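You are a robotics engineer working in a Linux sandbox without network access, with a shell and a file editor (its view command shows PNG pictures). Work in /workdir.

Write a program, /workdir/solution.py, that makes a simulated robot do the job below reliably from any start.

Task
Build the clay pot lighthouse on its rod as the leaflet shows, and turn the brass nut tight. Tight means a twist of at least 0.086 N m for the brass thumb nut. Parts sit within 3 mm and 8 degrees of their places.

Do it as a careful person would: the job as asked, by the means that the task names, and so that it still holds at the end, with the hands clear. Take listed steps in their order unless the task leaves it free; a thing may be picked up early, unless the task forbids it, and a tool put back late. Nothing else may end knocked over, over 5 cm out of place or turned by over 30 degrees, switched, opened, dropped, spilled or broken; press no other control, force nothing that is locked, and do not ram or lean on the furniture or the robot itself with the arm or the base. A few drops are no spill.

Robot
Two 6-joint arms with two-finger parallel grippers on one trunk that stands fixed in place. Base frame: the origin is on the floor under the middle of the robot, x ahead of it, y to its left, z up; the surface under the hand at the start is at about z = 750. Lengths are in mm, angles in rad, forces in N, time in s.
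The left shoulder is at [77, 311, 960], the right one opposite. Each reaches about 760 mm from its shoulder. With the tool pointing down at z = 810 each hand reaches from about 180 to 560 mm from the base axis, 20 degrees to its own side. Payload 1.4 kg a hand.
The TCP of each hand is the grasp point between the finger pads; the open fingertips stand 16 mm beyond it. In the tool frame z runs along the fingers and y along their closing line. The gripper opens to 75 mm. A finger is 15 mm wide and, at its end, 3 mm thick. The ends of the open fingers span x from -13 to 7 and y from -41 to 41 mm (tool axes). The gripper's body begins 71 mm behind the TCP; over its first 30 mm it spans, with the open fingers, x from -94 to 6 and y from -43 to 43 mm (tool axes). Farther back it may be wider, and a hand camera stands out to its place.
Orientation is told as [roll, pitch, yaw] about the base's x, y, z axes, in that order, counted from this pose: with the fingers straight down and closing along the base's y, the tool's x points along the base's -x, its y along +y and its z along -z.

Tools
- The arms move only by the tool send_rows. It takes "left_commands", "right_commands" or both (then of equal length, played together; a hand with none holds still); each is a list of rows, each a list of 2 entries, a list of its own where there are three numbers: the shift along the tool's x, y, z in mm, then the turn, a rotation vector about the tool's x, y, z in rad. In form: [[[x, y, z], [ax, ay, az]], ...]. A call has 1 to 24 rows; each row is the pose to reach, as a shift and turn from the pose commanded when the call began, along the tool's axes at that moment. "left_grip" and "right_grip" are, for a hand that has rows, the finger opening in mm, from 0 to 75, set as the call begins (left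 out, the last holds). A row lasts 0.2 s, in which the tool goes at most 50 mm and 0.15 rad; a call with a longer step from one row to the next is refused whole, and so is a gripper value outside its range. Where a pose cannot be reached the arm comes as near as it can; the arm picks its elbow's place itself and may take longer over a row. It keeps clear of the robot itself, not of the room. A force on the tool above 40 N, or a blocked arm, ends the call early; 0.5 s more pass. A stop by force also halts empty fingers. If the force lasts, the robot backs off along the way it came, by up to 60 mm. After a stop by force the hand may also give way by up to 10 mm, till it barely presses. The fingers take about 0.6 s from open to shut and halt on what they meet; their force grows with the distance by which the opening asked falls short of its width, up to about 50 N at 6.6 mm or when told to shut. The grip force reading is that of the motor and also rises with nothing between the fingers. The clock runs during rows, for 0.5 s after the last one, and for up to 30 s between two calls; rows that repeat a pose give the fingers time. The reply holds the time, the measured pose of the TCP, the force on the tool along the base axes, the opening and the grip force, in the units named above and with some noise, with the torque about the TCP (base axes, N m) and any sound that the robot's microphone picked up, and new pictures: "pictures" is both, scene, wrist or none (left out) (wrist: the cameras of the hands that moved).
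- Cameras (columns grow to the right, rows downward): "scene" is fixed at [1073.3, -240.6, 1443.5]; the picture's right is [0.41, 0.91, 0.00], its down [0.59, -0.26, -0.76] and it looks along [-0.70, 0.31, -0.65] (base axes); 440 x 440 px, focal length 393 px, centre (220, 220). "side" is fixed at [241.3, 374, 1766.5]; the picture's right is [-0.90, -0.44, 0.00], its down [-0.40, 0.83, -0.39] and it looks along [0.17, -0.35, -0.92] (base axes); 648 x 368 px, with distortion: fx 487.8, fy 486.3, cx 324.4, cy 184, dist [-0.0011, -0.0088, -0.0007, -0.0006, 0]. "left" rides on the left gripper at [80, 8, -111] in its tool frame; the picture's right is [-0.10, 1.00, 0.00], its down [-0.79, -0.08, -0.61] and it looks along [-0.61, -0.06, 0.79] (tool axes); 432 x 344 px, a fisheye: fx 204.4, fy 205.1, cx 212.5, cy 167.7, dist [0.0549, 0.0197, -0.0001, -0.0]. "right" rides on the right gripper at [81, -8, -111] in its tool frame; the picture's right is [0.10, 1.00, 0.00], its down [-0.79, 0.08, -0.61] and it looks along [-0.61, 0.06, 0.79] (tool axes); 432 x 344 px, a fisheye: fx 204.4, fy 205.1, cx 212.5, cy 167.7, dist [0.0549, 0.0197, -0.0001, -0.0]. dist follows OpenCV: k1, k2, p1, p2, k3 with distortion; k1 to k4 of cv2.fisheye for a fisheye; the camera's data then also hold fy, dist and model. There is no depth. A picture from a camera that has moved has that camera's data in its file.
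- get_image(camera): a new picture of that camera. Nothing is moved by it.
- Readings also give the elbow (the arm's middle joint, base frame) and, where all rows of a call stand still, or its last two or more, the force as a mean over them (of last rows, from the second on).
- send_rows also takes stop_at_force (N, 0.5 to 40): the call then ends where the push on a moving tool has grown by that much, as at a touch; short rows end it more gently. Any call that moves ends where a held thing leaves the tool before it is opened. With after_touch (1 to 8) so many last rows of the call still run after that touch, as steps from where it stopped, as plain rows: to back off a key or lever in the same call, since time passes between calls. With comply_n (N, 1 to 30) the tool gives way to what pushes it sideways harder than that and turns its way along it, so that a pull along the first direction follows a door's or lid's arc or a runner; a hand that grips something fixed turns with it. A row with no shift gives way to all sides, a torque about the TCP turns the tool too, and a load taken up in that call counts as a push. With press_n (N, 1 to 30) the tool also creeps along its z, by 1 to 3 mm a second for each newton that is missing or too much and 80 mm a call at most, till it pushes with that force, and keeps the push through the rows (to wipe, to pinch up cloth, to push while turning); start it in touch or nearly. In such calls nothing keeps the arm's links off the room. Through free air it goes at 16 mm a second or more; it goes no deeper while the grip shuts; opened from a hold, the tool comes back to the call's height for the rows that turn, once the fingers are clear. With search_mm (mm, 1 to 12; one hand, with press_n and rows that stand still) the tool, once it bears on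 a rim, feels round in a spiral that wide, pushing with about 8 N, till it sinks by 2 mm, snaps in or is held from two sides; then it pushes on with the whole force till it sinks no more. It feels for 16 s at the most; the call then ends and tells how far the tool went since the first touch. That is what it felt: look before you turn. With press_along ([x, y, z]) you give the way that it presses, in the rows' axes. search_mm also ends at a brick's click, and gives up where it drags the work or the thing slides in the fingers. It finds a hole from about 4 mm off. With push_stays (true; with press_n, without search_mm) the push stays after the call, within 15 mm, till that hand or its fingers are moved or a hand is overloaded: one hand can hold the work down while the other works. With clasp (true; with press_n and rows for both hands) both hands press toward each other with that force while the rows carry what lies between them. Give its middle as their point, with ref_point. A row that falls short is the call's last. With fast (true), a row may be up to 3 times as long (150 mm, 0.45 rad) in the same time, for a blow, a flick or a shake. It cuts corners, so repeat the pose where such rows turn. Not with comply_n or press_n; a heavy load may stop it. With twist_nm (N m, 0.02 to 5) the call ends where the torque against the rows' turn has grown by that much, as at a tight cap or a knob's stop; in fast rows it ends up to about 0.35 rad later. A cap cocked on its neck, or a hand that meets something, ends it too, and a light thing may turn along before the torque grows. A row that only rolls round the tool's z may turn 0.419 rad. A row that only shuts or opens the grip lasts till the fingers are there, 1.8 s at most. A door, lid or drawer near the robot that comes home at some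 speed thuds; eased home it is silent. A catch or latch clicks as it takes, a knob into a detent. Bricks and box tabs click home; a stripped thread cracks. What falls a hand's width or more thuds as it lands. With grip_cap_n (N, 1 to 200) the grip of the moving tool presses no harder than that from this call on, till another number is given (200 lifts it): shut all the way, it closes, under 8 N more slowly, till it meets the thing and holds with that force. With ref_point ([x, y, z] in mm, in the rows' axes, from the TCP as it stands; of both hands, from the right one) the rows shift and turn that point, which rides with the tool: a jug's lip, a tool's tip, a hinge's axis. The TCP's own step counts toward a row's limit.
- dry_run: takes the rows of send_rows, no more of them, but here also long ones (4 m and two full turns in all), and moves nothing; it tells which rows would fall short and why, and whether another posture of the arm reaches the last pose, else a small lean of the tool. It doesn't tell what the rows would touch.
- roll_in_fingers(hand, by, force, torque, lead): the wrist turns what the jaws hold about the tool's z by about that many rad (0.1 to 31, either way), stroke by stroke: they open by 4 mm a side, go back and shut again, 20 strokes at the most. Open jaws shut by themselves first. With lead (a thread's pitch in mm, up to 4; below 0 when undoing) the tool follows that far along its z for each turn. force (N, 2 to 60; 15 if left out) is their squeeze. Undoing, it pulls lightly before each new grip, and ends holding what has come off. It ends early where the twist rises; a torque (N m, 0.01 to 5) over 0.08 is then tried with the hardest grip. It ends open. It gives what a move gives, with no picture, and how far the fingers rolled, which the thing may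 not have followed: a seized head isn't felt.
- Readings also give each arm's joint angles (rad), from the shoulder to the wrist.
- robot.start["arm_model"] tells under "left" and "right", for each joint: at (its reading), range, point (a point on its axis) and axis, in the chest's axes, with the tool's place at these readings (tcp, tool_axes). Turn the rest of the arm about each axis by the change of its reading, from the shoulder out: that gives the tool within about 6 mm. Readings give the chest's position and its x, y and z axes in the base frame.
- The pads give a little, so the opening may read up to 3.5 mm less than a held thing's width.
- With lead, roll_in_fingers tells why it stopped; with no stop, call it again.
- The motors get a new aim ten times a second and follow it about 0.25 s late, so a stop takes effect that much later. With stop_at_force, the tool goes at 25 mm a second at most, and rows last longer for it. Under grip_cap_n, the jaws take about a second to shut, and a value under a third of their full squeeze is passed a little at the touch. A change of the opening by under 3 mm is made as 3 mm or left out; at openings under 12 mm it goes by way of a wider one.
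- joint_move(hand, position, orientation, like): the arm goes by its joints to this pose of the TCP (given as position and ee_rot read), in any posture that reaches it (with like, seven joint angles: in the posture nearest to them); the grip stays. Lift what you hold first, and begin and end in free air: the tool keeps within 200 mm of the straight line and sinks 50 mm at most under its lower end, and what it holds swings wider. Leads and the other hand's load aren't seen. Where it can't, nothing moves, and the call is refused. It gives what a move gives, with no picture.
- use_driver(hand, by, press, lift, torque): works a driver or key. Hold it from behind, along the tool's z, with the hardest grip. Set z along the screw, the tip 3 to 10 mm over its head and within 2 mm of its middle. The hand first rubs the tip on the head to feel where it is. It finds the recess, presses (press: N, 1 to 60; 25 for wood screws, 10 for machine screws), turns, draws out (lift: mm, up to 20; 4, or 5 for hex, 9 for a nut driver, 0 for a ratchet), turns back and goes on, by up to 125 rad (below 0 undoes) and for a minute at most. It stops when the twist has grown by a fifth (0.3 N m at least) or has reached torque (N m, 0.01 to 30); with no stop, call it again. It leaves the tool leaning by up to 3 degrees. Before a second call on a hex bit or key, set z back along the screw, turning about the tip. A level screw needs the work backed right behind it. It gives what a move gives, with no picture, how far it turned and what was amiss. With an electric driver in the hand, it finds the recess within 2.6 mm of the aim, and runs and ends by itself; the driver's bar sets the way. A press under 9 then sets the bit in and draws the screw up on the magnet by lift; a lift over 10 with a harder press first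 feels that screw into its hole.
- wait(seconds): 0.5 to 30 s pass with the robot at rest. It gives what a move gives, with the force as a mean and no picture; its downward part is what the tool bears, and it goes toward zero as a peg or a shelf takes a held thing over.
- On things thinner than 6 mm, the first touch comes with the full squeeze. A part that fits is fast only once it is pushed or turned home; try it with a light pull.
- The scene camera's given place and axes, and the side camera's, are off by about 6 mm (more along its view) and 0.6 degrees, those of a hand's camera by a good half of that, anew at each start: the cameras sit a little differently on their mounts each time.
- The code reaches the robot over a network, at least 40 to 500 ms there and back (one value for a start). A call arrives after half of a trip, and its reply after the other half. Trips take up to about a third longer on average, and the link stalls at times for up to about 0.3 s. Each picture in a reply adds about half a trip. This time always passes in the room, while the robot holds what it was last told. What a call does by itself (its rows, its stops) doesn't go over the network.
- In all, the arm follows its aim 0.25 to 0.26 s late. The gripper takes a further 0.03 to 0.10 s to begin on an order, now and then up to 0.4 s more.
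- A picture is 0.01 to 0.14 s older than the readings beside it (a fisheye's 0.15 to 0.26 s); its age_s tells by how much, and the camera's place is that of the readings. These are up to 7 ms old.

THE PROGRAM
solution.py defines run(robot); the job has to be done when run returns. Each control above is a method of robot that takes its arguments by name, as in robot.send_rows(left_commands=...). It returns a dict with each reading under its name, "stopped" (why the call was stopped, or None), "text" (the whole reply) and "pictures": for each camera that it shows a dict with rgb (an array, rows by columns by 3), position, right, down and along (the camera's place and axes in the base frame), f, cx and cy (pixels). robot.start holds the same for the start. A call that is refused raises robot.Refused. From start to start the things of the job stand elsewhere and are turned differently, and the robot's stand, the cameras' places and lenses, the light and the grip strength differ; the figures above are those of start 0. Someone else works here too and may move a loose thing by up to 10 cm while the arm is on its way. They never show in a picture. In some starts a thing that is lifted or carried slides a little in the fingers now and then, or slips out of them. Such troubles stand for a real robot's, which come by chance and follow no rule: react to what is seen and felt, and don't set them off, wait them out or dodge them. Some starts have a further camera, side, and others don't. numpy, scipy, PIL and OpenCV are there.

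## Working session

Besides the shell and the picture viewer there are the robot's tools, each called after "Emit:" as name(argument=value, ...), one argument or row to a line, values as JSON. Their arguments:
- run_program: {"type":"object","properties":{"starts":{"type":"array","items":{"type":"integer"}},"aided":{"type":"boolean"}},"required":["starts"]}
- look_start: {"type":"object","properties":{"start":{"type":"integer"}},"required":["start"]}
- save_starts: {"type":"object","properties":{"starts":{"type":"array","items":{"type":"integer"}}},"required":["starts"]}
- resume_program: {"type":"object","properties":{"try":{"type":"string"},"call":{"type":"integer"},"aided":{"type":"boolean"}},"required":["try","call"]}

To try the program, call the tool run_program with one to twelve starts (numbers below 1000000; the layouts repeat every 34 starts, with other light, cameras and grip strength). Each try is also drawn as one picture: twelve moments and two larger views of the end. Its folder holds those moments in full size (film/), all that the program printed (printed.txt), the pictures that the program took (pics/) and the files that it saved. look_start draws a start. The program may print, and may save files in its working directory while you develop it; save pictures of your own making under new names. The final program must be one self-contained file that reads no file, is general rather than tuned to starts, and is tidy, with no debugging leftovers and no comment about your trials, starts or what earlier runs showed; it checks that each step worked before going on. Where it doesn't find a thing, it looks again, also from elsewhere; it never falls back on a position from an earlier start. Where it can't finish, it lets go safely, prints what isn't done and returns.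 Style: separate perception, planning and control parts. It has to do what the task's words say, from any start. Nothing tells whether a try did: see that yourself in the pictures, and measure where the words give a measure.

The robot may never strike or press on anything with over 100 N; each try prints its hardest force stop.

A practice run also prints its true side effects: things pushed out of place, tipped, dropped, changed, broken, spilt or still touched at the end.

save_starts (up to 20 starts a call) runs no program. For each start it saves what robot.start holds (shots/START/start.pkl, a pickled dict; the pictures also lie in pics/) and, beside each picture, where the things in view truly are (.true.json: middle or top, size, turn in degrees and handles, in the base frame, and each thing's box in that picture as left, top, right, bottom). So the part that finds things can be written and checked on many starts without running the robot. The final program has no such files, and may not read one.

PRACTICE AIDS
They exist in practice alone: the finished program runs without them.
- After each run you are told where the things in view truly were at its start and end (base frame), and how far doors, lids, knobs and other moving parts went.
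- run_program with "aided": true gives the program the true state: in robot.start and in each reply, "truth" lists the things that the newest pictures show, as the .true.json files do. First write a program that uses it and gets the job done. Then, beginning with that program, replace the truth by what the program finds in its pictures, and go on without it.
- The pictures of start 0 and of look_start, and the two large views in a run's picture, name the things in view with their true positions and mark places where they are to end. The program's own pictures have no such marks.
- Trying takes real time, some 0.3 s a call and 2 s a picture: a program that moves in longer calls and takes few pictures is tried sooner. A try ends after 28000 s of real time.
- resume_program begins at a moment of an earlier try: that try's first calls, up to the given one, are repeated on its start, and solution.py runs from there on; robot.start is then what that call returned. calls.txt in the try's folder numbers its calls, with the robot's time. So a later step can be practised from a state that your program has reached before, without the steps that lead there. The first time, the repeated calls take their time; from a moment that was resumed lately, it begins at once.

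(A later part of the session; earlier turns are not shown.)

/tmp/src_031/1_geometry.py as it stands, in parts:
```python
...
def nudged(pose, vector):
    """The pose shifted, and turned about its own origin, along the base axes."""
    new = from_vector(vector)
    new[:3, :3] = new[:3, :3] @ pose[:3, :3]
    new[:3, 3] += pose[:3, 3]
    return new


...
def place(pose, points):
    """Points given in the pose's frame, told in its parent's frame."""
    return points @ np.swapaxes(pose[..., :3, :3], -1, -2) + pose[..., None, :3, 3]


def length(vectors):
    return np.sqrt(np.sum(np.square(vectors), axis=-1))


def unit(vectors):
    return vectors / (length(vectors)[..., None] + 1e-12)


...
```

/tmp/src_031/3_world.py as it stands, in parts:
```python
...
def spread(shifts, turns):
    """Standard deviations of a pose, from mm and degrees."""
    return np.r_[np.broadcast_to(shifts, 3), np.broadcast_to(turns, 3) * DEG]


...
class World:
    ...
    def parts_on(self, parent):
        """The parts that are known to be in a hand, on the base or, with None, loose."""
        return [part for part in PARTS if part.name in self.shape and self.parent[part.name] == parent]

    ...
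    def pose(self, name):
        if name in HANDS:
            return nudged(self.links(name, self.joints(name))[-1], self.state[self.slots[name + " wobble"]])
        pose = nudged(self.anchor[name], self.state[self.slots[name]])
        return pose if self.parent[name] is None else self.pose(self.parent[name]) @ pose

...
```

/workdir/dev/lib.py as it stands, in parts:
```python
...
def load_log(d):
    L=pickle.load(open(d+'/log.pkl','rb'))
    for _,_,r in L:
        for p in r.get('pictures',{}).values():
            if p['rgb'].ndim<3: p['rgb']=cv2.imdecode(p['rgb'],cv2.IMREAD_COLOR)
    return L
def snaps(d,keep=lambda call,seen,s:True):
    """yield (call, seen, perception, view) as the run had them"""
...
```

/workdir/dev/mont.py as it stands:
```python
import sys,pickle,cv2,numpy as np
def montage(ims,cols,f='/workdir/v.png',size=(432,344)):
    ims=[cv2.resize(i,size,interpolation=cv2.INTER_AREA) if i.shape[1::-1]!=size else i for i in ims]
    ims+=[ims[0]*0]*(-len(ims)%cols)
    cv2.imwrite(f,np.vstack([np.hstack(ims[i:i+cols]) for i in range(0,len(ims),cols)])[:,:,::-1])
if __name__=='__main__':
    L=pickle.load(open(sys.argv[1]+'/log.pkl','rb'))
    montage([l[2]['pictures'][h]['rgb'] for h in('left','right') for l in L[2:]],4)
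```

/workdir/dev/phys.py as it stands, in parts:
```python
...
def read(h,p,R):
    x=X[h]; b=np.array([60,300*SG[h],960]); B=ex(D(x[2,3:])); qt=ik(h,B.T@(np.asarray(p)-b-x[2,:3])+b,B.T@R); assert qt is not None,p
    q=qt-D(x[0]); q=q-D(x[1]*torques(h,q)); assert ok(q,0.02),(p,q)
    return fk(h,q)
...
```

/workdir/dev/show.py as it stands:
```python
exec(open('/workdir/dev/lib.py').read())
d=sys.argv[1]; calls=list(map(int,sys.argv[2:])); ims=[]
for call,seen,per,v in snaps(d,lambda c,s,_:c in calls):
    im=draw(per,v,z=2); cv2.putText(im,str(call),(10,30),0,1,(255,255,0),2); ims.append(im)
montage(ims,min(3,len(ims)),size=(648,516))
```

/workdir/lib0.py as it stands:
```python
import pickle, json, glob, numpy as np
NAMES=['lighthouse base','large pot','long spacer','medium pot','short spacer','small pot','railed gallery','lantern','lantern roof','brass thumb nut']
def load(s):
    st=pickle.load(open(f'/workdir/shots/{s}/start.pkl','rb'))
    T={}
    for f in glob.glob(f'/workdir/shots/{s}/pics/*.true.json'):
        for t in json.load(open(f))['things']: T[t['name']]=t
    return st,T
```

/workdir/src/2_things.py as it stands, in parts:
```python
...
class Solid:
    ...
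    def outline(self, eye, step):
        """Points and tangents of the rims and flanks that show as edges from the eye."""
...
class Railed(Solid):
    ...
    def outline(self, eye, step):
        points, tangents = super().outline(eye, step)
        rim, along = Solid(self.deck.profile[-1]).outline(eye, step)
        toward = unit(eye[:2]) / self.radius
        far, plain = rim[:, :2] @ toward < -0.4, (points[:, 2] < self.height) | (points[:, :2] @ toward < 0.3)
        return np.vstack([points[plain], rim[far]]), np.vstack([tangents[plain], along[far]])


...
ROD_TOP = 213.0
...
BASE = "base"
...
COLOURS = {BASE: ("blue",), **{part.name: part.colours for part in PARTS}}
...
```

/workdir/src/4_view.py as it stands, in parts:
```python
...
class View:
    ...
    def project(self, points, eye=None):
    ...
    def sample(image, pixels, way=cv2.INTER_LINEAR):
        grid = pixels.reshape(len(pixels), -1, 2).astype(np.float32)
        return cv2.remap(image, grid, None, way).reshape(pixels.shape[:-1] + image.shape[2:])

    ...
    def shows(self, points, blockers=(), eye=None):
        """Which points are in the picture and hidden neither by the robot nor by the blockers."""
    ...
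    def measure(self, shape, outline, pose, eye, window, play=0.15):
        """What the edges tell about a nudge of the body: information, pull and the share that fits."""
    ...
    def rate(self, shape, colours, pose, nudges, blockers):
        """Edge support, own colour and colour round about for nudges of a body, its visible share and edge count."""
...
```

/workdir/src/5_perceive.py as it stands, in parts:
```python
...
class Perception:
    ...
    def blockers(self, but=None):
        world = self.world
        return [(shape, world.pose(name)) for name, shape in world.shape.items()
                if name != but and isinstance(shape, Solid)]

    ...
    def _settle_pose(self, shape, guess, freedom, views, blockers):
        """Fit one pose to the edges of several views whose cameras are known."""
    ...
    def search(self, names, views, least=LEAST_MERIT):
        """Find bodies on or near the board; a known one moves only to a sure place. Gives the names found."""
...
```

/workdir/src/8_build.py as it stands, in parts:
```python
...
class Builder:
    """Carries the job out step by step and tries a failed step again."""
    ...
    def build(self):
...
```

```bash
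cd /workdir; cat > dev/replay.py <<'EOF'
"""python3 dev/replay.py <rundir> <last call>: run the current sources on the logged replies"""
exec(open('/workdir/dev/lib.py').read())
d,last=sys.argv[1],int(sys.argv[2]); L=load_log(d)
class Done(BaseException): pass
class Fake:
    class Refused(Exception): pass
    start=L[0][2]; k=0; moved=L[0][2]
    def send_rows(s,**a):
        hand=[k for k in a if k.endswith('_commands')][0]
        n=s.k+1
        if L[n][0]=='send_rows' and hand in L[n][1]: s.k=n; s.moved=L[n][2]
        if s.k>=last: raise Done
        return s.moved
    def get_image(s,camera):
        for n in range(s.k+1,s.k+8):
            if L[n][0]=='get_image' and L[n][1]['camera']==camera:
                if any(L[m][0]=='send_rows' for m in range(s.k+1,n)): print('  (skipped moves %d..%d)'%(s.k+1,n))
                s.k=n
                if s.k>=last: raise Done
                return L[n][2]
        print('  (no picture of',camera,'at',s.k,')'); raise Done
robot=Fake()
def LOG(*a): print(robot.k,*a)
b=Builder(robot)
try: b.build()
except Done: pass
w=b.world; per=b.scout.eyes
if len(sys.argv)>3: exec(open(sys.argv[3]).read())
EOF
time python3 dev/replay.py runs/035_start114 108 | cut -c1-170 | tail -16
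```

```text
58 grasp long spacer right lean 56 cost 0.9 open 46 relay False at [269. 363. 792.] z [ 0.2  0.8 -0.6]
62 confirm long spacer merit 1.11 near 1.18 axis [ 0. -0.  1.] was [ 0. -0.  1.] off [ 0.4  0.4 -0.1]
64 at grasp [ 2.   0.7 -5.9] True
68 width 18.2 error [0.2 1.5 3.9]
74 over rod [ 2.9 -0.9 -4.6] hold [-1.47  0.13 -3.77  0.02 -0.02 -0.  ] [['base', 'long ', 'small'], ['base', 'lante', 'lante', 'long ', 'mediu', 'raile', 'short']]
79 align [0.5 0.6 0.1] sd [0.54 0.48 0.47] [[True, True], [True, True]] tilt [0.2 0.6]
81 past 13.3 [0.1, 0.0, 1.4]
83 seen past [ 0.2  0.5 12.5]
84 lowered [-22.5 -24.5 -47.9] short 1.5 [-1.9, -2.0, 7.2]
88 seat [0.1 0.3 0.4] [0.4 0.1] [[True, False], [False, False]] base [334.6  -2.5]
88 grasp medium pot left lean 56 cost 0.9 open 71 relay False at [ 230. -188.  796.] z [-0.1 -0.8 -0.6]
92 confirm medium pot merit 1.18 near 1.18 axis [-0. -0.  1.] was [0. 0. 1.] off [-0.2 -0.1 -0.2]
94 at grasp [-0.9 -1.3 -6.4] True
96 width 42.0 error [-0.9  3.1 -3.4]
102 over rod [13.   5.5  5.2] hold [ 1.43  0.49  2.21  0.01 -0.02 -0.  ] [['lante', 'mediu', 'raile'], ['base', 'brass', 'lante', 'lante', 'mediu', 'short', 'small']]
107 align [ 0.6 -1.7  0.7] sd [0.66 0.64 0.42] [[True, False], [True, True]] tilt [ 0.4 -0.6]
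real	0m27.019s
user	0m26.437s
sys	0m0.421s
```

```bash
cd /workdir; awk -F/ '$1>=460 && $1<=580' runs/033_start70/trace.txt | cut -c1-170; python3 dev/show.py runs/033_start70 496 497 511 512 543 544
```

```text
462/546 align [-1.2 -1.9  0.3] sd [0.41 0.48 0.36] [[True, True], [True, True]] tilt [ 0.8 -0.2]
467/549 align [-0.3 -1.1  1.4] sd [0.35 0.48 0.34] [[True, True], [True, True]] tilt [ 0.4 -0.2]
469/552 past 11.1 [0.8, 0.4, 0.4]
471/552 seen past [ 0.2  1.1 11.8]
472/554 lowered [-0.5  0.5 -3.5] short 1.5 [0.5, -0.2, 0.5]
477/558 seat [0.  0.3 2. ] [-0.2 -0.4] [[True, True], [True, True]] base [417.3 -23. ]
477/558 grasp lantern left lean 40 cost 0.0 open 52 relay False at [537.  13. 787.] z [ 0.6 -0.3 -0.8]
480/562 confirm lantern merit 1.10 near 1.05 axis [-0.  0.  1.] was [-0.01  0.01  1.  ] off [-0.6  0.6 -0.5]
482/564 at grasp [-0.4 -0.5 -3.2] True
489/572 width 25.0 error [ 0.6 -1.2  1.3]
494/579 over rod [ 1.4 -0.7  2.4] hold [-1.82  0.4  -0.88 -0.01  0.02 -0.  ] [['brass', 'lante'], ['base', 'lante']]
497/581 align [ 0.3 -0.3  1.5] sd [0.75 0.56 0.42] [[True, False], [True, True]] tilt [-0.   0.9]
498/583 past -2.3 [-0.2, 0.0, 4.3]
504/587 align [ 0.5 -2.   2.3] sd [0.86 0.64 0.42] [[True, False], [True, True]] tilt [ 1.  -3.4]
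512/593 align [ 0.5 -1.3  3.1] sd [0.73 0.55 0.4 ] [[True, False], [True, True]] tilt [ 1.6 -3.6]
517/599 past -1.6 [-1.3, 0.8, 1.9]
523/603 align [ 0.2 -1.1  0.8] sd [0.86 0.61 0.41] [[True, False], [True, True]] tilt [-0.2  0. ]
530/610 past -2.0 [0.6, 1.0, 4.4]
540/617 align [-0.8 -1.7  0.8] sd [0.86 0.62 0.42] [[True, False], [True, True]] tilt [ 0.5 -0.1]
544/620 align [ 0.1 -0.5  1.2] sd [0.73 0.57 0.38] [[True, False], [True, True]] tilt [ 0.7 -0.2]
546/623 past -0.2 [-0.4, 0.3, 3.2]
551/626 align [-0.5 -1.2  1.5] sd [0.84 0.62 0.4 ] [[True, False], [True, True]] tilt [-0.7  2.5]
557/632 past -1.8 [-0.7, -0.5, 3.5]
563/636 align [-1.3 -2.4  0.2] sd [0.86 0.62 0.43] [[True, False], [True, True]] tilt [0.2 0.6]
568/640 align [-0.5 -1.2  0.3] sd [0.73 0.56 0.4 ] [[True, False], [True, True]] tilt [0.2 0.3]
572/644 past 10.9 [0.2, 0.4, -0.5]
574/644 seen past [ 1.4  0.7 11.8]
575/646 lowered [ 0.8  1.5 -8.8] short 9.5 [-0.5, -0.8, 0.8]
579/649 seat [-0.4 -0.3  0.6] [-1.1 -1.5] [[True, True], [True, True]] base [417.6 -22.7]
579/649 grasp lantern roof right lean 36 cost 0.1 open 68 relay False at [276.   1. 779.] z [ 0.3  0.5 -0.8]
```

View /workdir/v.png

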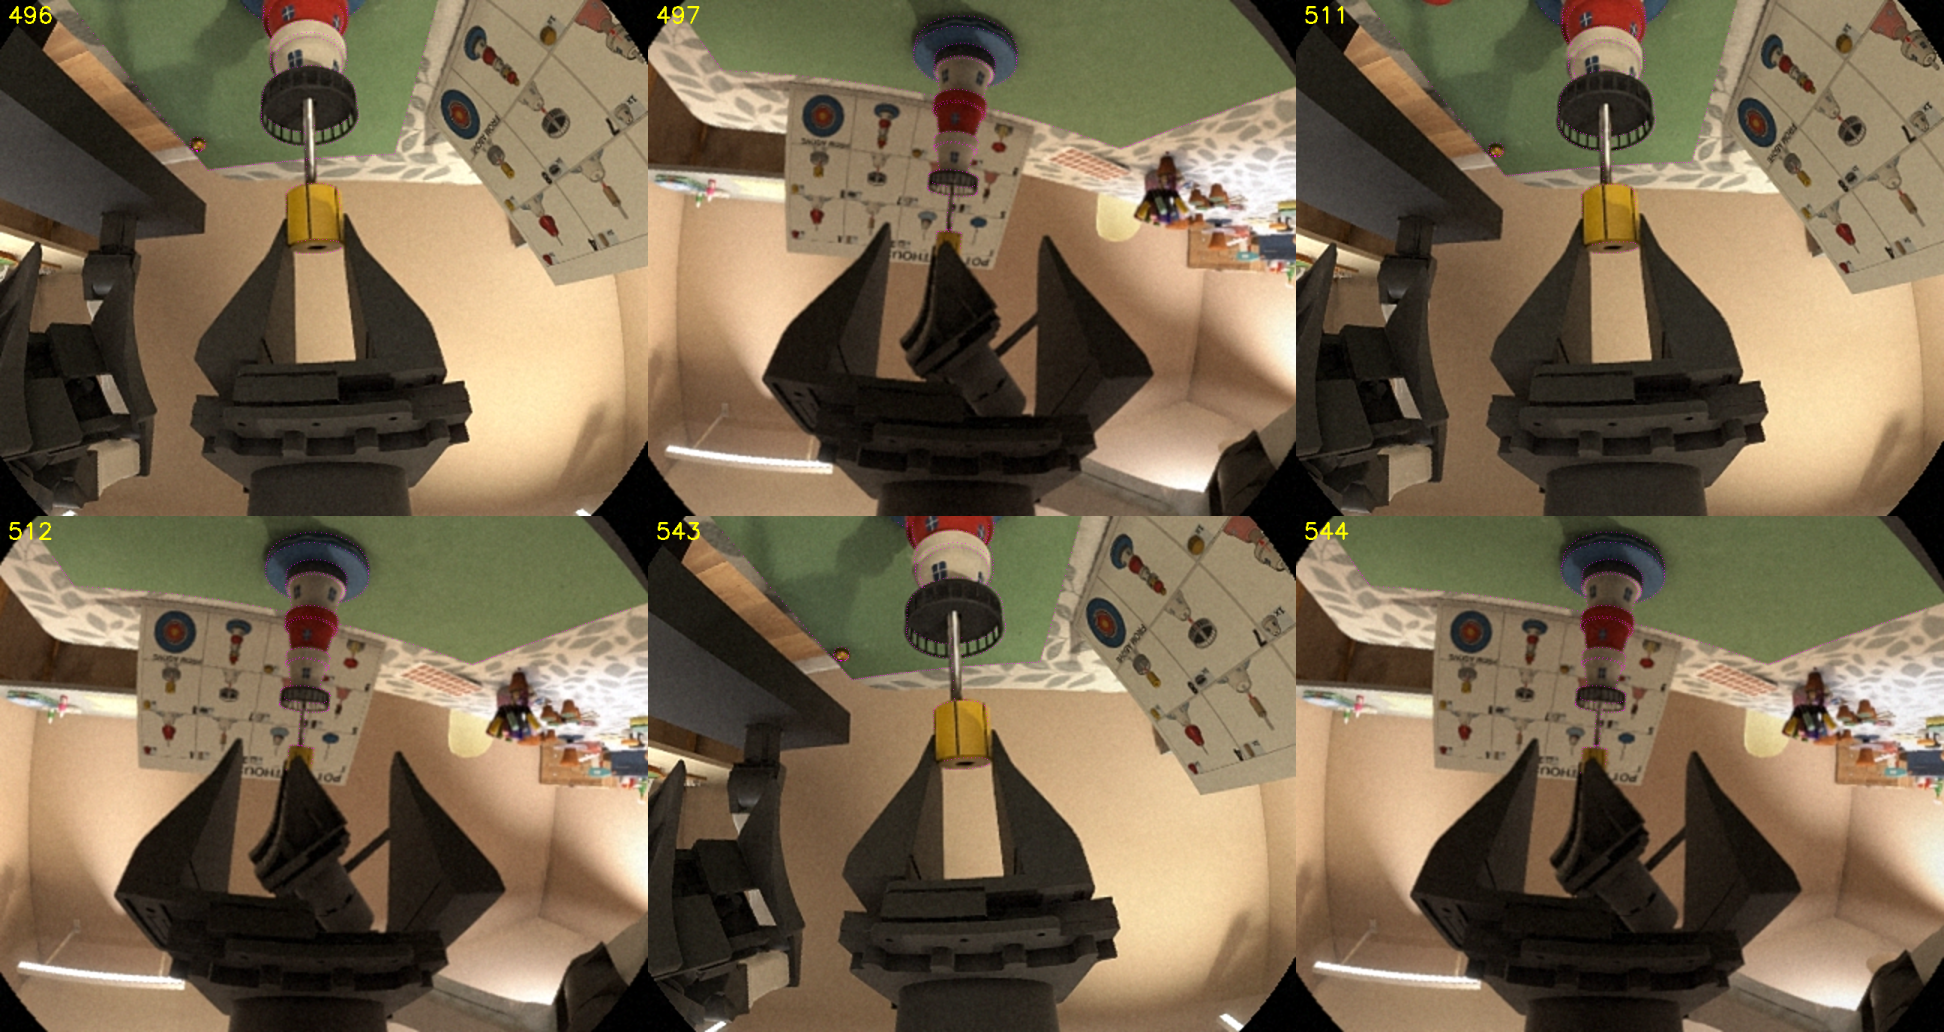

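```bash
cd /workdir; sed -n 1,226p src/2_things.py
```

```text
# --- Shapes -------------------------------------------------------------------

class Solid:
    """A body of revolution, given by (radius, height) corners from foot to top."""

    def __init__(self, *profile):
        self.profile = np.array(profile, float)
        self.radius, self.height = self.profile[:, 0].max(), self.profile[-1, 1]
        self.middle = np.array([0, 0, self.height / 2])
        self.extent = np.hypot(self.radius, self.height / 2)
        self.rims = place(turn(Z, np.arange(16) * np.pi / 8), np.insert(self.profile, 1, 0, 1)).reshape(-1, 3)

    def outline(self, eye, step):
        """Points and tangents of the rims and flanks that show as edges from the eye."""
        points, tangents = [], []
        for r, z in self.profile:
            a = np.linspace(0, 2 * np.pi, int(np.clip(2 * np.pi * r / step, 6, 70)), endpoint=False)
            points.append(np.c_[r * np.cos(a), r * np.sin(a), z + 0 * a])
            tangents.append(np.c_[-np.sin(a), np.cos(a), 0 * a])
        for (r0, z0), (r1, z1) in zip(self.profile, self.profile[1:]):
            grazing = (r0 + (r1 - r0) / (z1 - z0) * (eye[2] - z0)) / (np.hypot(eye[0], eye[1]) + 1e-9)
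            if z1 - z0 < 1.5 or abs(grazing) >= 1:
                continue
            count = int(np.clip((z1 - z0) / step, 2, 40))
            share = (np.arange(count)[:, None] + 0.5) / count
            for a in np.arctan2(eye[1], eye[0]) + np.arccos(grazing) * np.array([-1, 1]):
                low, high = (np.array([r * np.cos(a), r * np.sin(a), z]) for r, z in ((r0, z0), (r1, z1)))
                points.append(low + share * (high - low))
                tangents.append(np.tile(unit(high - low), (count, 1)))
        points, tangents = np.vstack(points), np.vstack(tangents)
        seen = ~self.hides(points, eye)
        return points[seen], tangents[seen]

    def skin(self, eye):
        """Points spread over the faces that are turned well toward the eye."""
        corners = np.vstack([(0.4 * self.profile[0, 0], 0), self.profile, (0.4 * self.profile[-1, 0], self.height)])
        a = np.linspace(0, 2 * np.pi, 14, endpoint=False)
        points, area = [], self.radius * (self.radius + self.height)
        for (r0, z0), (r1, z1) in zip(corners, corners[1:]):
            rings = round(5 * (r0 + r1) / 2 * np.hypot(r1 - r0, z1 - z0) / area + 0.2)
            normal = unit(np.c_[(z1 - z0) * np.cos(a), (z1 - z0) * np.sin(a), r0 - r1 + 0 * a])
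            for share in (np.arange(rings) + 0.5) / max(rings, 1):
                r, z = r0 + share * (r1 - r0), z0 + share * (z1 - z0)
                ring = np.c_[r * np.cos(a), r * np.sin(a), z + 0 * a]
                points.append(ring[np.sum(normal * unit(eye - ring), 1) > 0.35])
        return np.vstack(points)

    def hides(self, points, eye):
        """Which of the points this body hides from the eye."""
        way = unit(eye - points)
        nearest = np.sum((self.middle - points) * way, 1)
        first = np.maximum(nearest - self.extent, 0)[:, None]
        span = np.maximum(nearest[:, None] + self.extent - first, 0)
        share = np.linspace(0.02, 1, 28) ** np.where(first > 0, 1, 2)
        ray = points[:, None] + way[:, None] * (first + span * share)[..., None]
        wall = np.interp(ray[..., 2], self.profile[:, 1], self.profile[:, 0], left=0, right=0)
        return np.any(np.hypot(ray[..., 0], ray[..., 1]) < wall - 0.01, axis=1)

    def distance(self, points):
        """About how far the points lie outside the body."""
        wall = np.interp(points[..., 2], self.profile[:, 1], self.profile[:, 0])
        beside = np.hypot(points[..., 0], points[..., 1]) - wall
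        beyond = np.abs(points[..., 2] - self.height / 2) - self.height / 2
        return np.minimum(np.maximum(beside, beyond), 0) + np.hypot(np.maximum(beside, 0), np.maximum(beyond, 0))

    def depth(self, lean):
        """How far the body reaches below its middle when its axis leans so."""
        r, z = self.profile.T
        return np.max(r * abs(np.sin(lean)) + (self.height / 2 - z) * np.cos(lean))

    def resting_leans(self):
        """The leans of the axis at which the body rests on a flat top."""
        leans = np.arange(-1, 182) * DEG
        depths = np.array([self.depth(lean) for lean in leans])
        return leans[1:-1][(depths[1:-1] < depths[:-2]) & (depths[1:-1] < depths[2:])]


class Railed(Solid):
    """A thin, dark deck with a railing round its edge, through which the deck's far rim shows."""

    def __init__(self, radius, thickness, height):
        super().__init__((radius, 0), (radius, height))
        self.deck = Solid((radius, 0), (radius, thickness))

    def skin(self, eye):
        return self.deck.skin(eye)

    def outline(self, eye, step):
        points, tangents = super().outline(eye, step)
        rim, along = Solid(self.deck.profile[-1]).outline(eye, step)
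        toward = unit(eye[:2]) / self.radius
        far, plain = rim[:, :2] @ toward < -0.4, (points[:, 2] < self.height) | (points[:, :2] @ toward < 0.3)
        return np.vstack([points[plain], rim[far]]), np.vstack([tangents[plain], along[far]])


class Lines:
    """A shape that is known by some of its straight edges."""

    def __init__(self, *chains):
        self.chains = [np.array(chain, float) for chain in chains]
        corners = np.vstack(self.chains)
        self.middle = (corners.min(0) + corners.max(0)) / 2
        self.extent = length(corners - self.middle).max()

    def outline(self, eye, step):
        points, tangents = [], []
        for chain in self.chains:
            for a, b in zip(chain, chain[1:]):
                count = int(np.clip(length(b - a) / step, 1, 80))
                points.append(a + (np.arange(count)[:, None] + 0.5) / count * (b - a))
                tangents.append(np.tile(unit(b - a), (count, 1)))
        return np.vstack(points), np.vstack(tangents)


class Box:
    def __init__(self, low, high):
        self.middle, self.half = np.add(high, low) / 2, np.subtract(high, low) / 2

    def distance(self, points):
        out = np.abs(points - self.middle) - self.half
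        return np.minimum(out.max(-1), 0) + length(np.maximum(out, 0))


# --- The gripper, in the tool frame; a finger's y counts from its pad -----------

FINGER_CORNERS = np.array([(6.5, 0, 16), (6.5, 3, 16), (-8, 0, 16), (-8, 3, 16), (6.5, 19, -40),
                           (6.5, 0, -59), (6.5, 24, -59), (-57, 0, -59), (-57, 14, -59)])
FINGER_EDGES = ([(6.5, 2.94, 14), (6.5, 4.37, 6), (6.5, 5.92, -3), (6.5, 7.77, -12), (6.5, 12.07, -22),
                 (6.5, 16.18, -32)], [(-6.24, 0, 14), (-13.84, 0, 6), (-20.97, 0, -4), (-29.81, 0, -18)])
FINGER_BALLS = np.array([(3.5, 1.5, 13, 3), (-5, 1.5, 13, 3), (2.5, 2.5, 0, 4), (-13, 2.5, 0, 4),
                         (1, 4.5, -15, 5.5), (-11, 4, -15, 5), (-23, 3, -15, 5), (-1, 8, -32, 8), (-17, 6, -32, 7),
                         (-33, 4, -32, 6), (-4, 12, -50, 11), (-25, 9, -50, 10), (-44, 6, -50, 8)])
FINGER_RIM = Lines([(6.5, 3, 16), (6.5, 24, -59), (-67, 25, -53), (-6, 3, 12)]).outline(None, 8.0)[0]
CAMERA_CENTRE, CAMERA_RADIUS = np.array([82, 0, -120, 1.0]), 15.0
PALM_CORNERS = np.array(list(itertools.product((-94, 6), (-52, 52), (-54, -125))), float)


def on_fingers(points, opening):
    """Points of one finger, told for both fingers at this opening."""
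    points = np.array(points, float)
    points[:, 1] += opening / 2
    mirrored = points.copy()
    mirrored[:, 1] *= -1
    return points, mirrored


def arm_balls(frames):
    """Centres and radii of balls that cover an arm from its elbow to the palm and camera."""
    centres = [place(frames[link], np.array(points, float)) for link, points, _ in ARM_BALLS]
    return np.concatenate(centres, -2), np.concatenate([[r] * len(points) for _, points, r in ARM_BALLS])


ARM_BALLS = (
    (1, [(0, 0, z) for z in (90, 150, 210, 264)], 46),
    (2, [(30, 0, 55), (80, 0, 60), (130, 0, 60), (180, 0, 60), (245, 0, 60)], 42),
    (3, [(40, 0, 20), (74, 0, 25), (74, 0, -10)], 42),
    (6, [(-44, 0, -110), (-44, 0, -140)], 38),
    (6, [(x, y, -83) for x in (-72, -44, -16) for y in (-29, 0, 29)], 24),
    (6, [(10, 0, -135), (40, 0, -133), (65, 0, -128)], 14),
    (6, [(82, y, -119) for y in (-12, 12)], 17),
)
OPEN_FINGERS = Lines(*(chain for edge in FINGER_EDGES for chain in on_fingers(edge, FULL_OPENING)))

PLATFORM_FRONT = 160.0
PLATFORM = Box((-80, -430, 803), (PLATFORM_FRONT, 430, 857))      # the beam that the arms stand on
ARM_FOOT = Solid((62, 0), (62, 160))                              # stands on it, round the shoulder
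ARM_FEET = {hand: shift(z=-103) @ SHOULDER[hand] for hand in HANDS}
PLATFORM_PIECES = [np.array(list(itertools.product((x, x + 80), (y, y + 86), (803, 857))), float)
                   for x in (0, 80) for y in range(-430, 430, 86)]


# --- The things of the job ------------------------------------------------------

@dataclass(frozen=True)
class Part:
    name: str
    colours: tuple
    shape: Solid
    seat: float          # height of its foot over the board once it is built in
    bore: float          # height over its foot at which the rod has to find its hole
    grip: float          # height over its foot down to which the fingers reach
    width: float         # the opening that is read while it is held there
    lean: float          # the hand's best lean from the part's axis, in degrees
    back: float = 0.0    # how far the fingers best stay back, so that their tips meet a narrow rim at its widest
    reversible: bool = False


PARTS = (
    Part("large pot", ("white", "black"), Solid((35.4, 0), (34.5, 16.2), (30.7, 16.5), (20.2, 59.5)),
         seat=16, bore=56, grip=28, width=52, lean=60),
    Part("long spacer", ("tan",), Solid((9.4, 0), (9.4, 40.4)),
         seat=76, bore=0, grip=19, width=18, lean=60, reversible=True),
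    Part("medium pot", ("red",), Solid((29, 0), (28.6, 12.9), (25.3, 13.2), (16.4, 49.3)),
         seat=71, bore=45, grip=22, width=43, lean=58),
    Part("short spacer", ("brown",), Solid((9.3, 0), (9.3, 31.1)),
         seat=121, bore=0, grip=9, width=18, lean=44, reversible=True),
    Part("small pot", ("white",), Solid((23.7, 0), (23.1, 10.6), (20.3, 10.9), (13.5, 39.8)),
         seat=116, bore=36, grip=2.2, width=46, lean=46, back=4),
    Part("railed gallery", ("black",), Railed(25.8, 4.0, 14.4),
         seat=156, bore=0, grip=2.2, width=51, lean=36),
    Part("lantern", ("yellow",), Solid((12.6, 0), (12.6, 25.7)),
         seat=161, bore=0, grip=11, width=24.5, lean=40, reversible=True),
    Part("lantern roof", ("red",), Solid((20.7, 0), (20.8, 7.4), (4.5, 17.5)),
         seat=187, bore=0, grip=2.0, width=40.5, lean=36),
    Part("brass thumb nut", ("brass", "olive"), Solid((11.5, 0), (11.7, 9.4), (7.1, 14.3), (1.5, 16.9)),
         seat=205, bore=0, grip=2.0, width=22, lean=36),
)
NUT = PARTS[-1]
ROD_TOP = 213.0
DISC = Solid((59.9, 0), (59.9, 14.6))
ROD = Solid((2.6, 0), (2.6, ROD_TOP))
STAND = Solid(*DISC.profile, (ROD.radius, DISC.height + 0.2), (ROD.radius, ROD_TOP))
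STAND.skin = DISC.skin      # the rod has no colour of its own
BASE = "base"
SHAPES = {BASE: DISC, **{part.name: part.shape for part in PARTS}}
COLOURS = {BASE: ("blue",), **{part.name: part.colours for part in PARTS}}
REVERSIBLE = {part.name for part in PARTS if part.reversible}
BOARD_TOP, TABLE_TOP = 759.0, 750.0
BOARD_HALF = np.array([170.0, 350.0])     # its x points away from the robot
BOARD = Lines([(*(BOARD_HALF * corner), 0) for corner in ((1, 1), (-1, 1), (-1, -1), (1, -1), (1, 1))])
BOARD_SLAB = Box((*-BOARD_HALF, -40), (*BOARD_HALF, 0))
# Room that is left to the leaflet on its stand and to the craft things beyond the board, in the board's frame.
SURROUNDINGS = ((Box((0, -235, 0), (220, 235, 300)), shift(BOARD_HALF[0] + 28, -55, -9) @ turn(Y, 24 * DEG)),
                (Box((105, 405, -9), (450, 900, 120)), np.eye(4)))
```

```bash
cd /workdir; cat > dev/t_rod.py <<'EOF'
exec(open('/workdir/dev/lib.py').read())
import re
ims=[]
for d in sys.argv[1:]:
    calls={}
    for l in open(d+'/trace.txt'):
        if ' grasp ' in l and 'lean' in l: name=re.search(r'grasp (.*) (left|right) ',l).group(1)
        if ' align ' in l: calls.setdefault(name,int(l.split('/')[0])-1)
    inv={v:k for k,v in calls.items()}
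    for call,seen,per,v in snaps(d,lambda c,s,_:c in inv):
        w=per.world; pose=w.pose(BASE); sh=w.shape[BASE]; bl=per.blockers(BASE)
        nud=np.array([np.r_[v.pose[:3,0]*(1,1,0)*k,0,0,0] for k in np.arange(-5,5.1,0.5)])
        (e,o,a),share,count=v.rate(sh,COLOURS[BASE],pose,nud,bl)
        k=np.argmax(e); p=nudged(pose,nud[k]); ol=v.outline(sh,p,bl)
        fit=v.measure(sh,ol,p,v.pose,2)[2] if len(ol[0])>=8 else 0
        print(d[-8:],f"{inv[call]:15s} seen {BASE in seen!s:5} count {count:3d} share {share:.2f} own {o[k]:.2f} edges {e[k]:.2f} at {(k-10)*.5:4.1f} fit {fit:.2f}")
EOF
python3 dev/t_rod.py runs/035_start11[0134] runs/035_start117 runs/035_start10[67] | sort -k2,3 -s
```

```text
start110 brass thumb nut seen False count  21 share 0.00 own 0.00 edges 0.63 at  0.0 fit 0.65
start111 brass thumb nut seen False count  16 share 0.00 own 0.00 edges 0.74 at -1.5 fit 0.77
start113 brass thumb nut seen False count  10 share 0.00 own 0.00 edges 0.44 at  2.5 fit 0.34
start114 brass thumb nut seen False count  16 share 0.00 own 0.00 edges 0.62 at  1.0 fit 0.76
start117 brass thumb nut seen False count  10 share 0.00 own 0.00 edges 0.52 at  0.5 fit 0.62
start106 brass thumb nut seen False count  20 share 0.00 own 0.00 edges 0.58 at  0.5 fit 0.75
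start107 brass thumb nut seen False count  22 share 0.00 own 0.00 edges 0.64 at  2.0 fit 0.39
start110 lantern         seen False count  21 share 0.00 own 0.00 edges 0.65 at  0.0 fit 0.66
start111 lantern         seen False count  22 share 0.00 own 0.00 edges 0.67 at  0.0 fit 0.20
start113 lantern         seen False count  19 share 0.00 own 0.00 edges 0.63 at -2.0 fit 0.43
start114 lantern         seen True  count  75 share 0.36 own 0.93 edges 0.75 at  0.0 fit 0.82
start117 lantern         seen False count  20 share 0.00 own 0.00 edges 0.69 at -1.5 fit 0.73
start106 lantern         seen False count  16 share 0.00 own 0.00 edges 0.78 at  0.0 fit 0.66
start107 lantern         seen False count  16 share 0.00 own 0.00 edges 0.64 at  1.0 fit 0.46
start110 lantern roof    seen False count  24 share 0.11 own 0.72 edges 0.73 at -0.5 fit 0.68
start111 lantern roof    seen False count  25 share 0.11 own 0.97 edges 0.65 at -1.0 fit 0.70
start113 lantern roof    seen False count  18 share 0.00 own 0.00 edges 0.76 at  1.0 fit 0.72
start114 lantern roof    seen False count  24 share 0.11 own 0.71 edges 0.69 at  1.0 fit 0.84
start117 lantern roof    seen False count  10 share 0.00 own 0.00 edges 0.79 at  0.5 fit 0.84
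start106 lantern roof    seen False count  10 share 0.00 own 0.00 edges 0.61 at  1.0 fit 0.57
start107 lantern roof    seen False count  10 share 0.00 own 0.00 edges 0.44 at -1.5 fit 0.66
start110 large pot       seen False count  26 share 0.00 own 0.00 edges 0.80 at  0.5 fit 0.49
start111 large pot       seen False count  28 share 0.00 own 0.00 edges 0.89 at -1.5 fit 0.88
start113 large pot       seen False count  24 share 0.00 own 0.00 edges 0.86 at  0.0 fit 0.80
start114 large pot       seen False count  30 share 0.00 own 0.00 edges 0.80 at -0.5 fit 0.50
start117 large pot       seen False count  28 share 0.00 own 0.00 edges 0.80 at -1.0 fit 0.74
start106 large pot       seen False count  28 share 0.00 own 0.00 edges 0.89 at -0.5 fit 0.86
start107 large pot       seen True  count  30 share 0.00 own 0.00 edges 0.81 at  0.0 fit 0.74
start110 long spacer     seen True  count  44 share 0.00 own 0.00 edges 0.81 at  0.5 fit 0.60
start111 long spacer     seen True  count  43 share 0.00 own 0.00 edges 0.82 at  0.5 fit 0.62
start113 long spacer     seen False count  40 share 0.00 own 0.00 edges 0.82 at  1.5 fit 0.71
start114 long spacer     seen True  count  44 share 0.00 own 0.00 edges 0.79 at  0.5 fit 0.50
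start117 long spacer     seen False count  40 share 0.00 own 0.00 edges 0.66 at  2.5 fit 0.42
start106 long spacer     seen True  count  45 share 0.00 own 0.00 edges 0.77 at  0.0 fit 0.73
start107 long spacer     seen True  count  52 share 0.00 own 0.00 edges 0.81 at -1.0 fit 0.48
start110 medium pot      seen False count  20 share 0.00 own 0.00 edges 0.88 at  0.5 fit 0.46
start111 medium pot      seen False count  20 share 0.00 own 0.00 edges 0.83 at  0.5 fit 0.53
start113 medium pot      seen False count  18 share 0.00 own 0.00 edges 0.67 at  1.0 fit 0.40
start114 medium pot      seen False count  20 share 0.00 own 0.00 edges 0.05 at  2.0 fit 0.25
start117 medium pot      seen False count  18 share 0.00 own 0.00 edges 0.89 at  0.5 fit 0.86
start106 medium pot      seen False count  18 share 0.00 own 0.00 edges 0.76 at  0.5 fit 0.75
start107 medium pot      seen False count  18 share 0.00 own 0.00 edges 0.84 at  1.0 fit 0.77
start110 railed gallery  seen True  count  33 share 0.00 own 0.00 edges 0.74 at  0.0 fit 0.74
start111 railed gallery  seen False count  22 share 0.00 own 0.00 edges 0.86 at  1.0 fit 0.73
start113 railed gallery  seen False count  22 share 0.00 own 0.00 edges 0.77 at -1.0 fit 0.61
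start114 railed gallery  seen True  count  32 share 0.00 own 0.00 edges 0.71 at  0.5 fit 0.70
start117 railed gallery  seen True  count  32 share 0.00 own 0.00 edges 0.81 at -0.5 fit 0.84
start106 railed gallery  seen False count  29 share 0.00 own 0.00 edges 0.71 at  1.0 fit 0.75
start107 railed gallery  seen False count  28 share 0.00 own 0.00 edges 0.78 at  0.5 fit 0.63
start110 short spacer    seen True  count  41 share 0.00 own 0.00 edges 0.82 at  0.5 fit 0.55
start111 short spacer    seen True  count  44 share 0.00 own 0.00 edges 0.74 at  0.5 fit 0.57
start113 short spacer    seen False count  43 share 0.00 own 0.00 edges 0.77 at -0.5 fit 0.57
start114 short spacer    seen True  count  44 share 0.00 own 0.00 edges 0.70 at  0.5 fit 0.67
start117 short spacer    seen False count  38 share 0.00 own 0.00 edges 0.69 at  0.5 fit 0.37
start106 short spacer    seen False count  44 share 0.00 own 0.00 edges 0.72 at  0.5 fit 0.65
start107 short spacer    seen True  count  42 share 0.00 own 0.00 edges 0.71 at  0.5 fit 0.79
start110 small pot       seen False count  16 share 0.00 own 0.00 edges 0.60 at -1.0 fit 0.78
start111 small pot       seen False count  14 share 0.00 own 0.00 edges 0.64 at  0.0 fit 0.78
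start113 small pot       seen False count  13 share 0.00 own 0.00 edges 0.63 at  0.0 fit 0.76
start114 small pot       seen True  count  47 share 0.32 own 0.97 edges 0.70 at  0.0 fit 0.69
start117 small pot       seen False count  12 share 0.00 own 0.00 edges 0.63 at -2.5 fit 0.28
start106 small pot       seen False count  18 share 0.00 own 0.00 edges 0.67 at -0.5 fit 0.74
start107 small pot       seen False count  12 share 0.00 own 0.00 edges 0.68 at  1.5 fit 0.41
```

```bash
cd /workdir; cat > dev/t_rod.py <<'EOF'
exec(open('/workdir/dev/lib.py').read())
import re
ims=[]
for d in sys.argv[1:]:
    calls={}; res={}
    for l in open(d+'/trace.txt'):
        if ' grasp ' in l and 'lean' in l: name=re.search(r'grasp (.*) (left|right) ',l).group(1)
        if ' align ' in l: calls.setdefault(name,int(l.split('/')[0])-1)
        if ' past ' in l and 'seen' not in l: res.setdefault(name,float(l.split()[2])>3)
    inv={v:k for k,v in calls.items()}
    for call,seen,per,v in snaps(d,lambda c,s,_:c in inv):
        w=per.world; pose=w.pose(BASE); sh=w.shape[BASE]; bl=per.blockers(BASE)
        side=unit(np.cross((0,0,1),pose[:3,3]-v.pose[:3,3]))
        out=[]
        for p in w.parts_on(BASE)[::-1][:3]:
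            pp=w.pose(p.name); b2=per.blockers(p.name); n=len(v.outline(p.shape,pp,b2)[0])
            if n<25: continue
            q=per._settle_pose(p.shape,pp,spread(3,0.1),[v],b2); f=v.measure(p.shape,v.outline(p.shape,q,b2),q,v.pose,2)[2]
            out.append(f"{p.name[:5]} {(q-pp)[:3,3]@side:4.1f} ({(pp-pose)[:3,3]@side:4.1f}) f{f:.2f}")
        z=np.arange(20,ROD_TOP,0.7); ax=place(pose,np.c_[0*z,0*z,z]); ok=v.shows(ax+2.7*side,bl)&v.shows(ax-2.7*side,bl)&v.shows(ax+unit(v.pose[:3,3]-ax)*3,bl)
        ax=ax[ok][-60:]; xs=np.arange(-10,10.01,0.25)
        if len(ax)<5: continue
        strip=v.sample(v.image,v.project(ax[:,None]+xs[:,None]*side),cv2.INTER_CUBIC)
        g=np.minimum(length(np.gradient(strip,axis=1))*4,25).mean(0)
        I=lambda x:np.interp(x,xs,g); c=np.arange(-5,5,0.05); r=2.7
        sc=I(c-r)+I(c+r)-I(c-r-1.8)-I(c+r+1.8); k=sc.argmax()
        print(d[-8:],f"{inv[call]:15s} {res.get(inv[call])!s:5} n {len(ax):2d} rod {c[k]:4.1f} sc {sc[k]:4.0f} |",' | '.join(out))
        im=cv2.resize(np.clip(strip,0,255).astype(np.uint8),(162,100)); 
        for x,col in ((0,(255,0,255)),(c[k],(255,255,0))):
            for s in(-r,r): u=int((x+s+10)*8+1); im[(slice(0,12) if x==0 else slice(-12,None)),u]=col
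        ims.append(im)
n=9; ims+=[ims[0]*0]*(-len(ims)%n); cv2.imwrite('/workdir/v.png',np.vstack([np.hstack(ims[i:i+n]) for i in range(0,len(ims),n)])[...,::-1])
EOF
python3 dev/t_rod.py runs/035_start11[0134] runs/035_start117 runs/035_start10[67] runs/033_start70
```

```text
start110 large pot       True  n 60 rod -0.0 sc   31 | 
start110 long spacer     True  n 60 rod  0.2 sc   36 | 
start110 medium pot      True  n 60 rod -0.3 sc   40 | long  -0.1 (-0.6) f0.89
start110 short spacer    False n 60 rod -0.0 sc   36 | mediu  0.4 (-0.8) f0.70
start110 small pot       True  n 34 rod -1.0 sc   23 | short  0.3 ( 0.1) f0.78 | mediu -0.2 ( 0.8) f0.74
start110 railed gallery  True  n 60 rod -0.3 sc   19 | small  0.6 (-0.3) f0.79 | mediu -0.3 ( 0.7) f0.74
start110 lantern         True  n 58 rod -0.3 sc   28 | raile -0.3 ( 0.9) f0.87 | small  0.8 (-0.3) f0.81
start110 lantern roof    True  n 28 rod -0.5 sc   27 | lante -0.6 (-0.5) f0.72 | raile -0.6 ( 0.9) f0.86 | small  0.4 (-0.3) f0.82
start110 brass thumb nut None  n 11 rod  0.2 sc   23 | lante -0.4 (-0.1) f0.77 | raile -0.2 ( 0.9) f0.86
start111 large pot       True  n 60 rod -1.0 sc   31 | 
start111 long spacer     True  n 60 rod  0.5 sc   38 | 
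start111 medium pot      True  n 60 rod -0.3 sc   27 | long  -0.1 ( 0.2) f0.87
start111 short spacer    False n 60 rod  0.2 sc   29 | mediu -0.3 ( 0.6) f0.71
start111 small pot       True  n 34 rod -0.5 sc   25 | short -0.5 ( 0.2) f0.76 | mediu -0.5 ( 0.6) f0.69
start111 railed gallery  True  n 60 rod  0.5 sc   33 | small  0.2 (-0.5) f0.77 | mediu  0.2 ( 0.6) f0.74
start111 lantern         True  n 58 rod -1.3 sc   33 | raile -0.5 ( 0.2) f0.90 | small -0.9 ( 0.5) f0.70
start111 lantern roof    True  n 29 rod -1.8 sc   20 | lante -0.6 ( 0.1) f0.76 | raile -1.0 ( 0.4) f0.88 | small -0.6 ( 0.5) f0.50
start111 brass thumb nut None  n 10 rod  4.0 sc   22 | lante -0.4 ( 0.0) f0.78 | raile -0.7 ( 0.7) f0.84
start113 large pot       True  n 60 rod  0.7 sc   24 | 
start113 long spacer     True  n 60 rod  1.5 sc   23 | 
start113 medium pot      True  n 60 rod -0.5 sc   22 | long   0.4 (-0.6) f0.81
start113 short spacer    False n 60 rod -1.0 sc   22 | mediu -0.7 ( 0.2) f0.76
start113 small pot       True  n 29 rod -0.0 sc   37 | short  0.6 ( 0.1) f0.69 | mediu -0.1 (-0.3) f0.65
start113 railed gallery  True  n 60 rod -1.5 sc   42 | small -0.6 ( 0.4) f0.51
start113 lantern         True  n 58 rod -1.3 sc   32 | raile -0.4 ( 0.0) f0.67 | small -0.6 ( 0.4) f0.68
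start113 lantern roof    True  n 24 rod  0.2 sc   27 | lante  0.4 ( 0.1) f0.72 | raile  0.4 ( 0.1) f0.91 | small  0.5 (-0.4) f0.81
start113 brass thumb nut None  n 10 rod  2.2 sc   19 | lante -0.1 (-0.7) f0.77 | raile -0.6 ( 0.2) f0.84
start114 large pot       True  n 60 rod -0.8 sc   30 | 
start114 long spacer     True  n 60 rod -0.1 sc   29 | 
start114 medium pot      False n 60 rod -3.1 sc    4 | long   1.0 (-0.3) f0.07
start114 short spacer    True  n 60 rod  0.5 sc   25 | mediu -0.7 ( 0.2) f0.65
start114 railed gallery  True  n 60 rod -0.1 sc   29 | small -0.2 ( 0.4) f0.77 | mediu -0.9 ( 0.2) f0.68
start114 lantern         True  n 47 rod  0.2 sc   23 | raile -0.4 ( 0.1) f0.88 | small  0.1 (-0.5) f0.68
start114 lantern roof    True  n 28 rod  0.7 sc   25 | lante  0.4 (-0.0) f0.76 | raile  0.7 ( 0.1) f0.89 | small  0.2 ( 0.5) f0.79
start114 brass thumb nut None  n  9 rod -3.3 sc   17 | lante  1.2 (-1.2) f0.71 | raile  0.9 ( 0.0) f0.95
start117 large pot       True  n 60 rod -1.0 sc   32 | 
start117 long spacer     False n 60 rod  2.0 sc   29 | 
start117 medium pot      True  n 60 rod  0.0 sc   29 | long  -0.2 (-0.5) f0.76
start117 short spacer    True  n 60 rod -0.5 sc   22 | mediu  0.1 ( 0.0) f0.70
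start117 small pot       True  n 30 rod -1.3 sc   35 | short -1.1 (-0.3) f0.79 | mediu -1.5 (-0.1) f0.79
start117 railed gallery  True  n 60 rod -0.3 sc   32 | small  0.2 (-0.0) f0.72 | mediu -0.3 (-0.1) f0.75
start117 lantern         True  n 57 rod -1.0 sc   28 | raile -0.4 ( 0.3) f0.93 | small -0.1 (-0.0) f0.77
start117 lantern roof    True  n 35 rod  0.2 sc   32 | lante  0.2 (-0.7) f0.67 | raile  0.3 (-0.3) f0.88 | small -0.1 ( 0.1) f0.75
start117 brass thumb nut None  n  7 rod  3.9 sc   28 | lante -0.1 (-0.3) f0.77 | raile  0.2 ( 0.0) f0.83
start106 large pot       True  n 60 rod -0.0 sc   43 | 
start106 long spacer     True  n 60 rod  0.2 sc   40 | 
start106 medium pot      True  n 60 rod  0.2 sc   29 | long   0.1 ( 0.1) f0.82
start106 short spacer    True  n 60 rod  0.5 sc   23 | mediu  0.1 ( 0.3) f0.66
start106 small pot       True  n 28 rod -0.0 sc   38 | short  0.2 (-0.6) f0.77 | mediu -0.5 (-0.5) f0.62
start106 railed gallery  True  n 60 rod  0.7 sc   32 | small  0.8 ( 0.0) f0.74 | mediu  0.1 ( 0.3) f0.71
start106 lantern         True  n 57 rod -0.3 sc   31 | raile -0.5 (-0.5) f0.81 | small -0.1 ( 0.2) f0.80
start106 lantern roof    True  n 35 rod  1.0 sc   19 | lante  0.5 (-0.3) f0.85 | raile  0.1 (-0.1) f0.94 | small  0.8 ( 0.0) f0.77
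start106 brass thumb nut None  n 11 rod -0.0 sc   15 | lante  0.1 (-0.6) f0.75 | raile -0.3 (-0.1) f0.97
start107 large pot       True  n 60 rod  0.5 sc   26 | 
start107 long spacer     True  n 60 rod -0.3 sc   31 | 
start107 medium pot      True  n 60 rod  1.0 sc   30 | long   1.1 (-0.4) f0.76
start107 short spacer    True  n 60 rod  0.5 sc   29 | mediu -0.7 ( 0.1) f0.71
start107 small pot       True  n 34 rod  0.2 sc   28 | short -0.2 (-0.3) f0.76 | mediu -0.2 ( 0.1) f0.69
start107 railed gallery  True  n 60 rod  0.7 sc   29 | small  0.8 (-0.9) f0.66 | mediu -0.3 ( 0.1) f0.64
start107 lantern         True  n 54 rod  1.5 sc   18 | raile  0.7 (-0.9) f0.91 | small  0.9 (-1.0) f0.69
start107 lantern roof    True  n 34 rod -2.1 sc   23 | lante -1.2 ( 0.8) f0.63 | raile -0.6 (-0.1) f0.82 | small -1.1 ( 0.3) f0.63
start107 brass thumb nut None  n 11 rod -2.3 sc   23 | lante  0.3 (-0.6) f0.74 | raile  1.2 (-0.9) f0.84
_start70 large pot       False n 60 rod -0.3 sc   16 | 
_start70 long spacer     True  n 60 rod -0.0 sc   29 | 
_start70 medium pot      True  n 60 rod -0.8 sc   25 | long  -0.8 (-0.5) f0.88
_start70 short spacer    True  n 60 rod  0.3 sc   32 | mediu  0.3 (-0.0) f0.71
_start70 small pot       True  n 46 rod -0.0 sc   15 | short -0.2 (-0.0) f0.81 | mediu -0.5 (-0.3) f0.82
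_start70 railed gallery  True  n 60 rod -1.8 sc   36 | small -1.4 ( 0.9) f0.63 | mediu -0.7 (-0.2) f0.71
_start70 lantern         False n 54 rod -0.7 sc   29 | raile -0.2 ( 0.1) f0.93 | small -1.0 ( 1.0) f0.75
_start70 lantern roof    True  n 26 rod -0.0 sc   19 | lante -0.2 ( 0.2) f0.78 | raile -0.1 ( 0.1) f0.91 | small  1.1 (-1.1) f0.73
_start70 brass thumb nut None  n 10 rod  4.2 sc   23 | lante  0.2 (-0.3) f0.73 | raile  0.2 ( 0.1) f0.94
```

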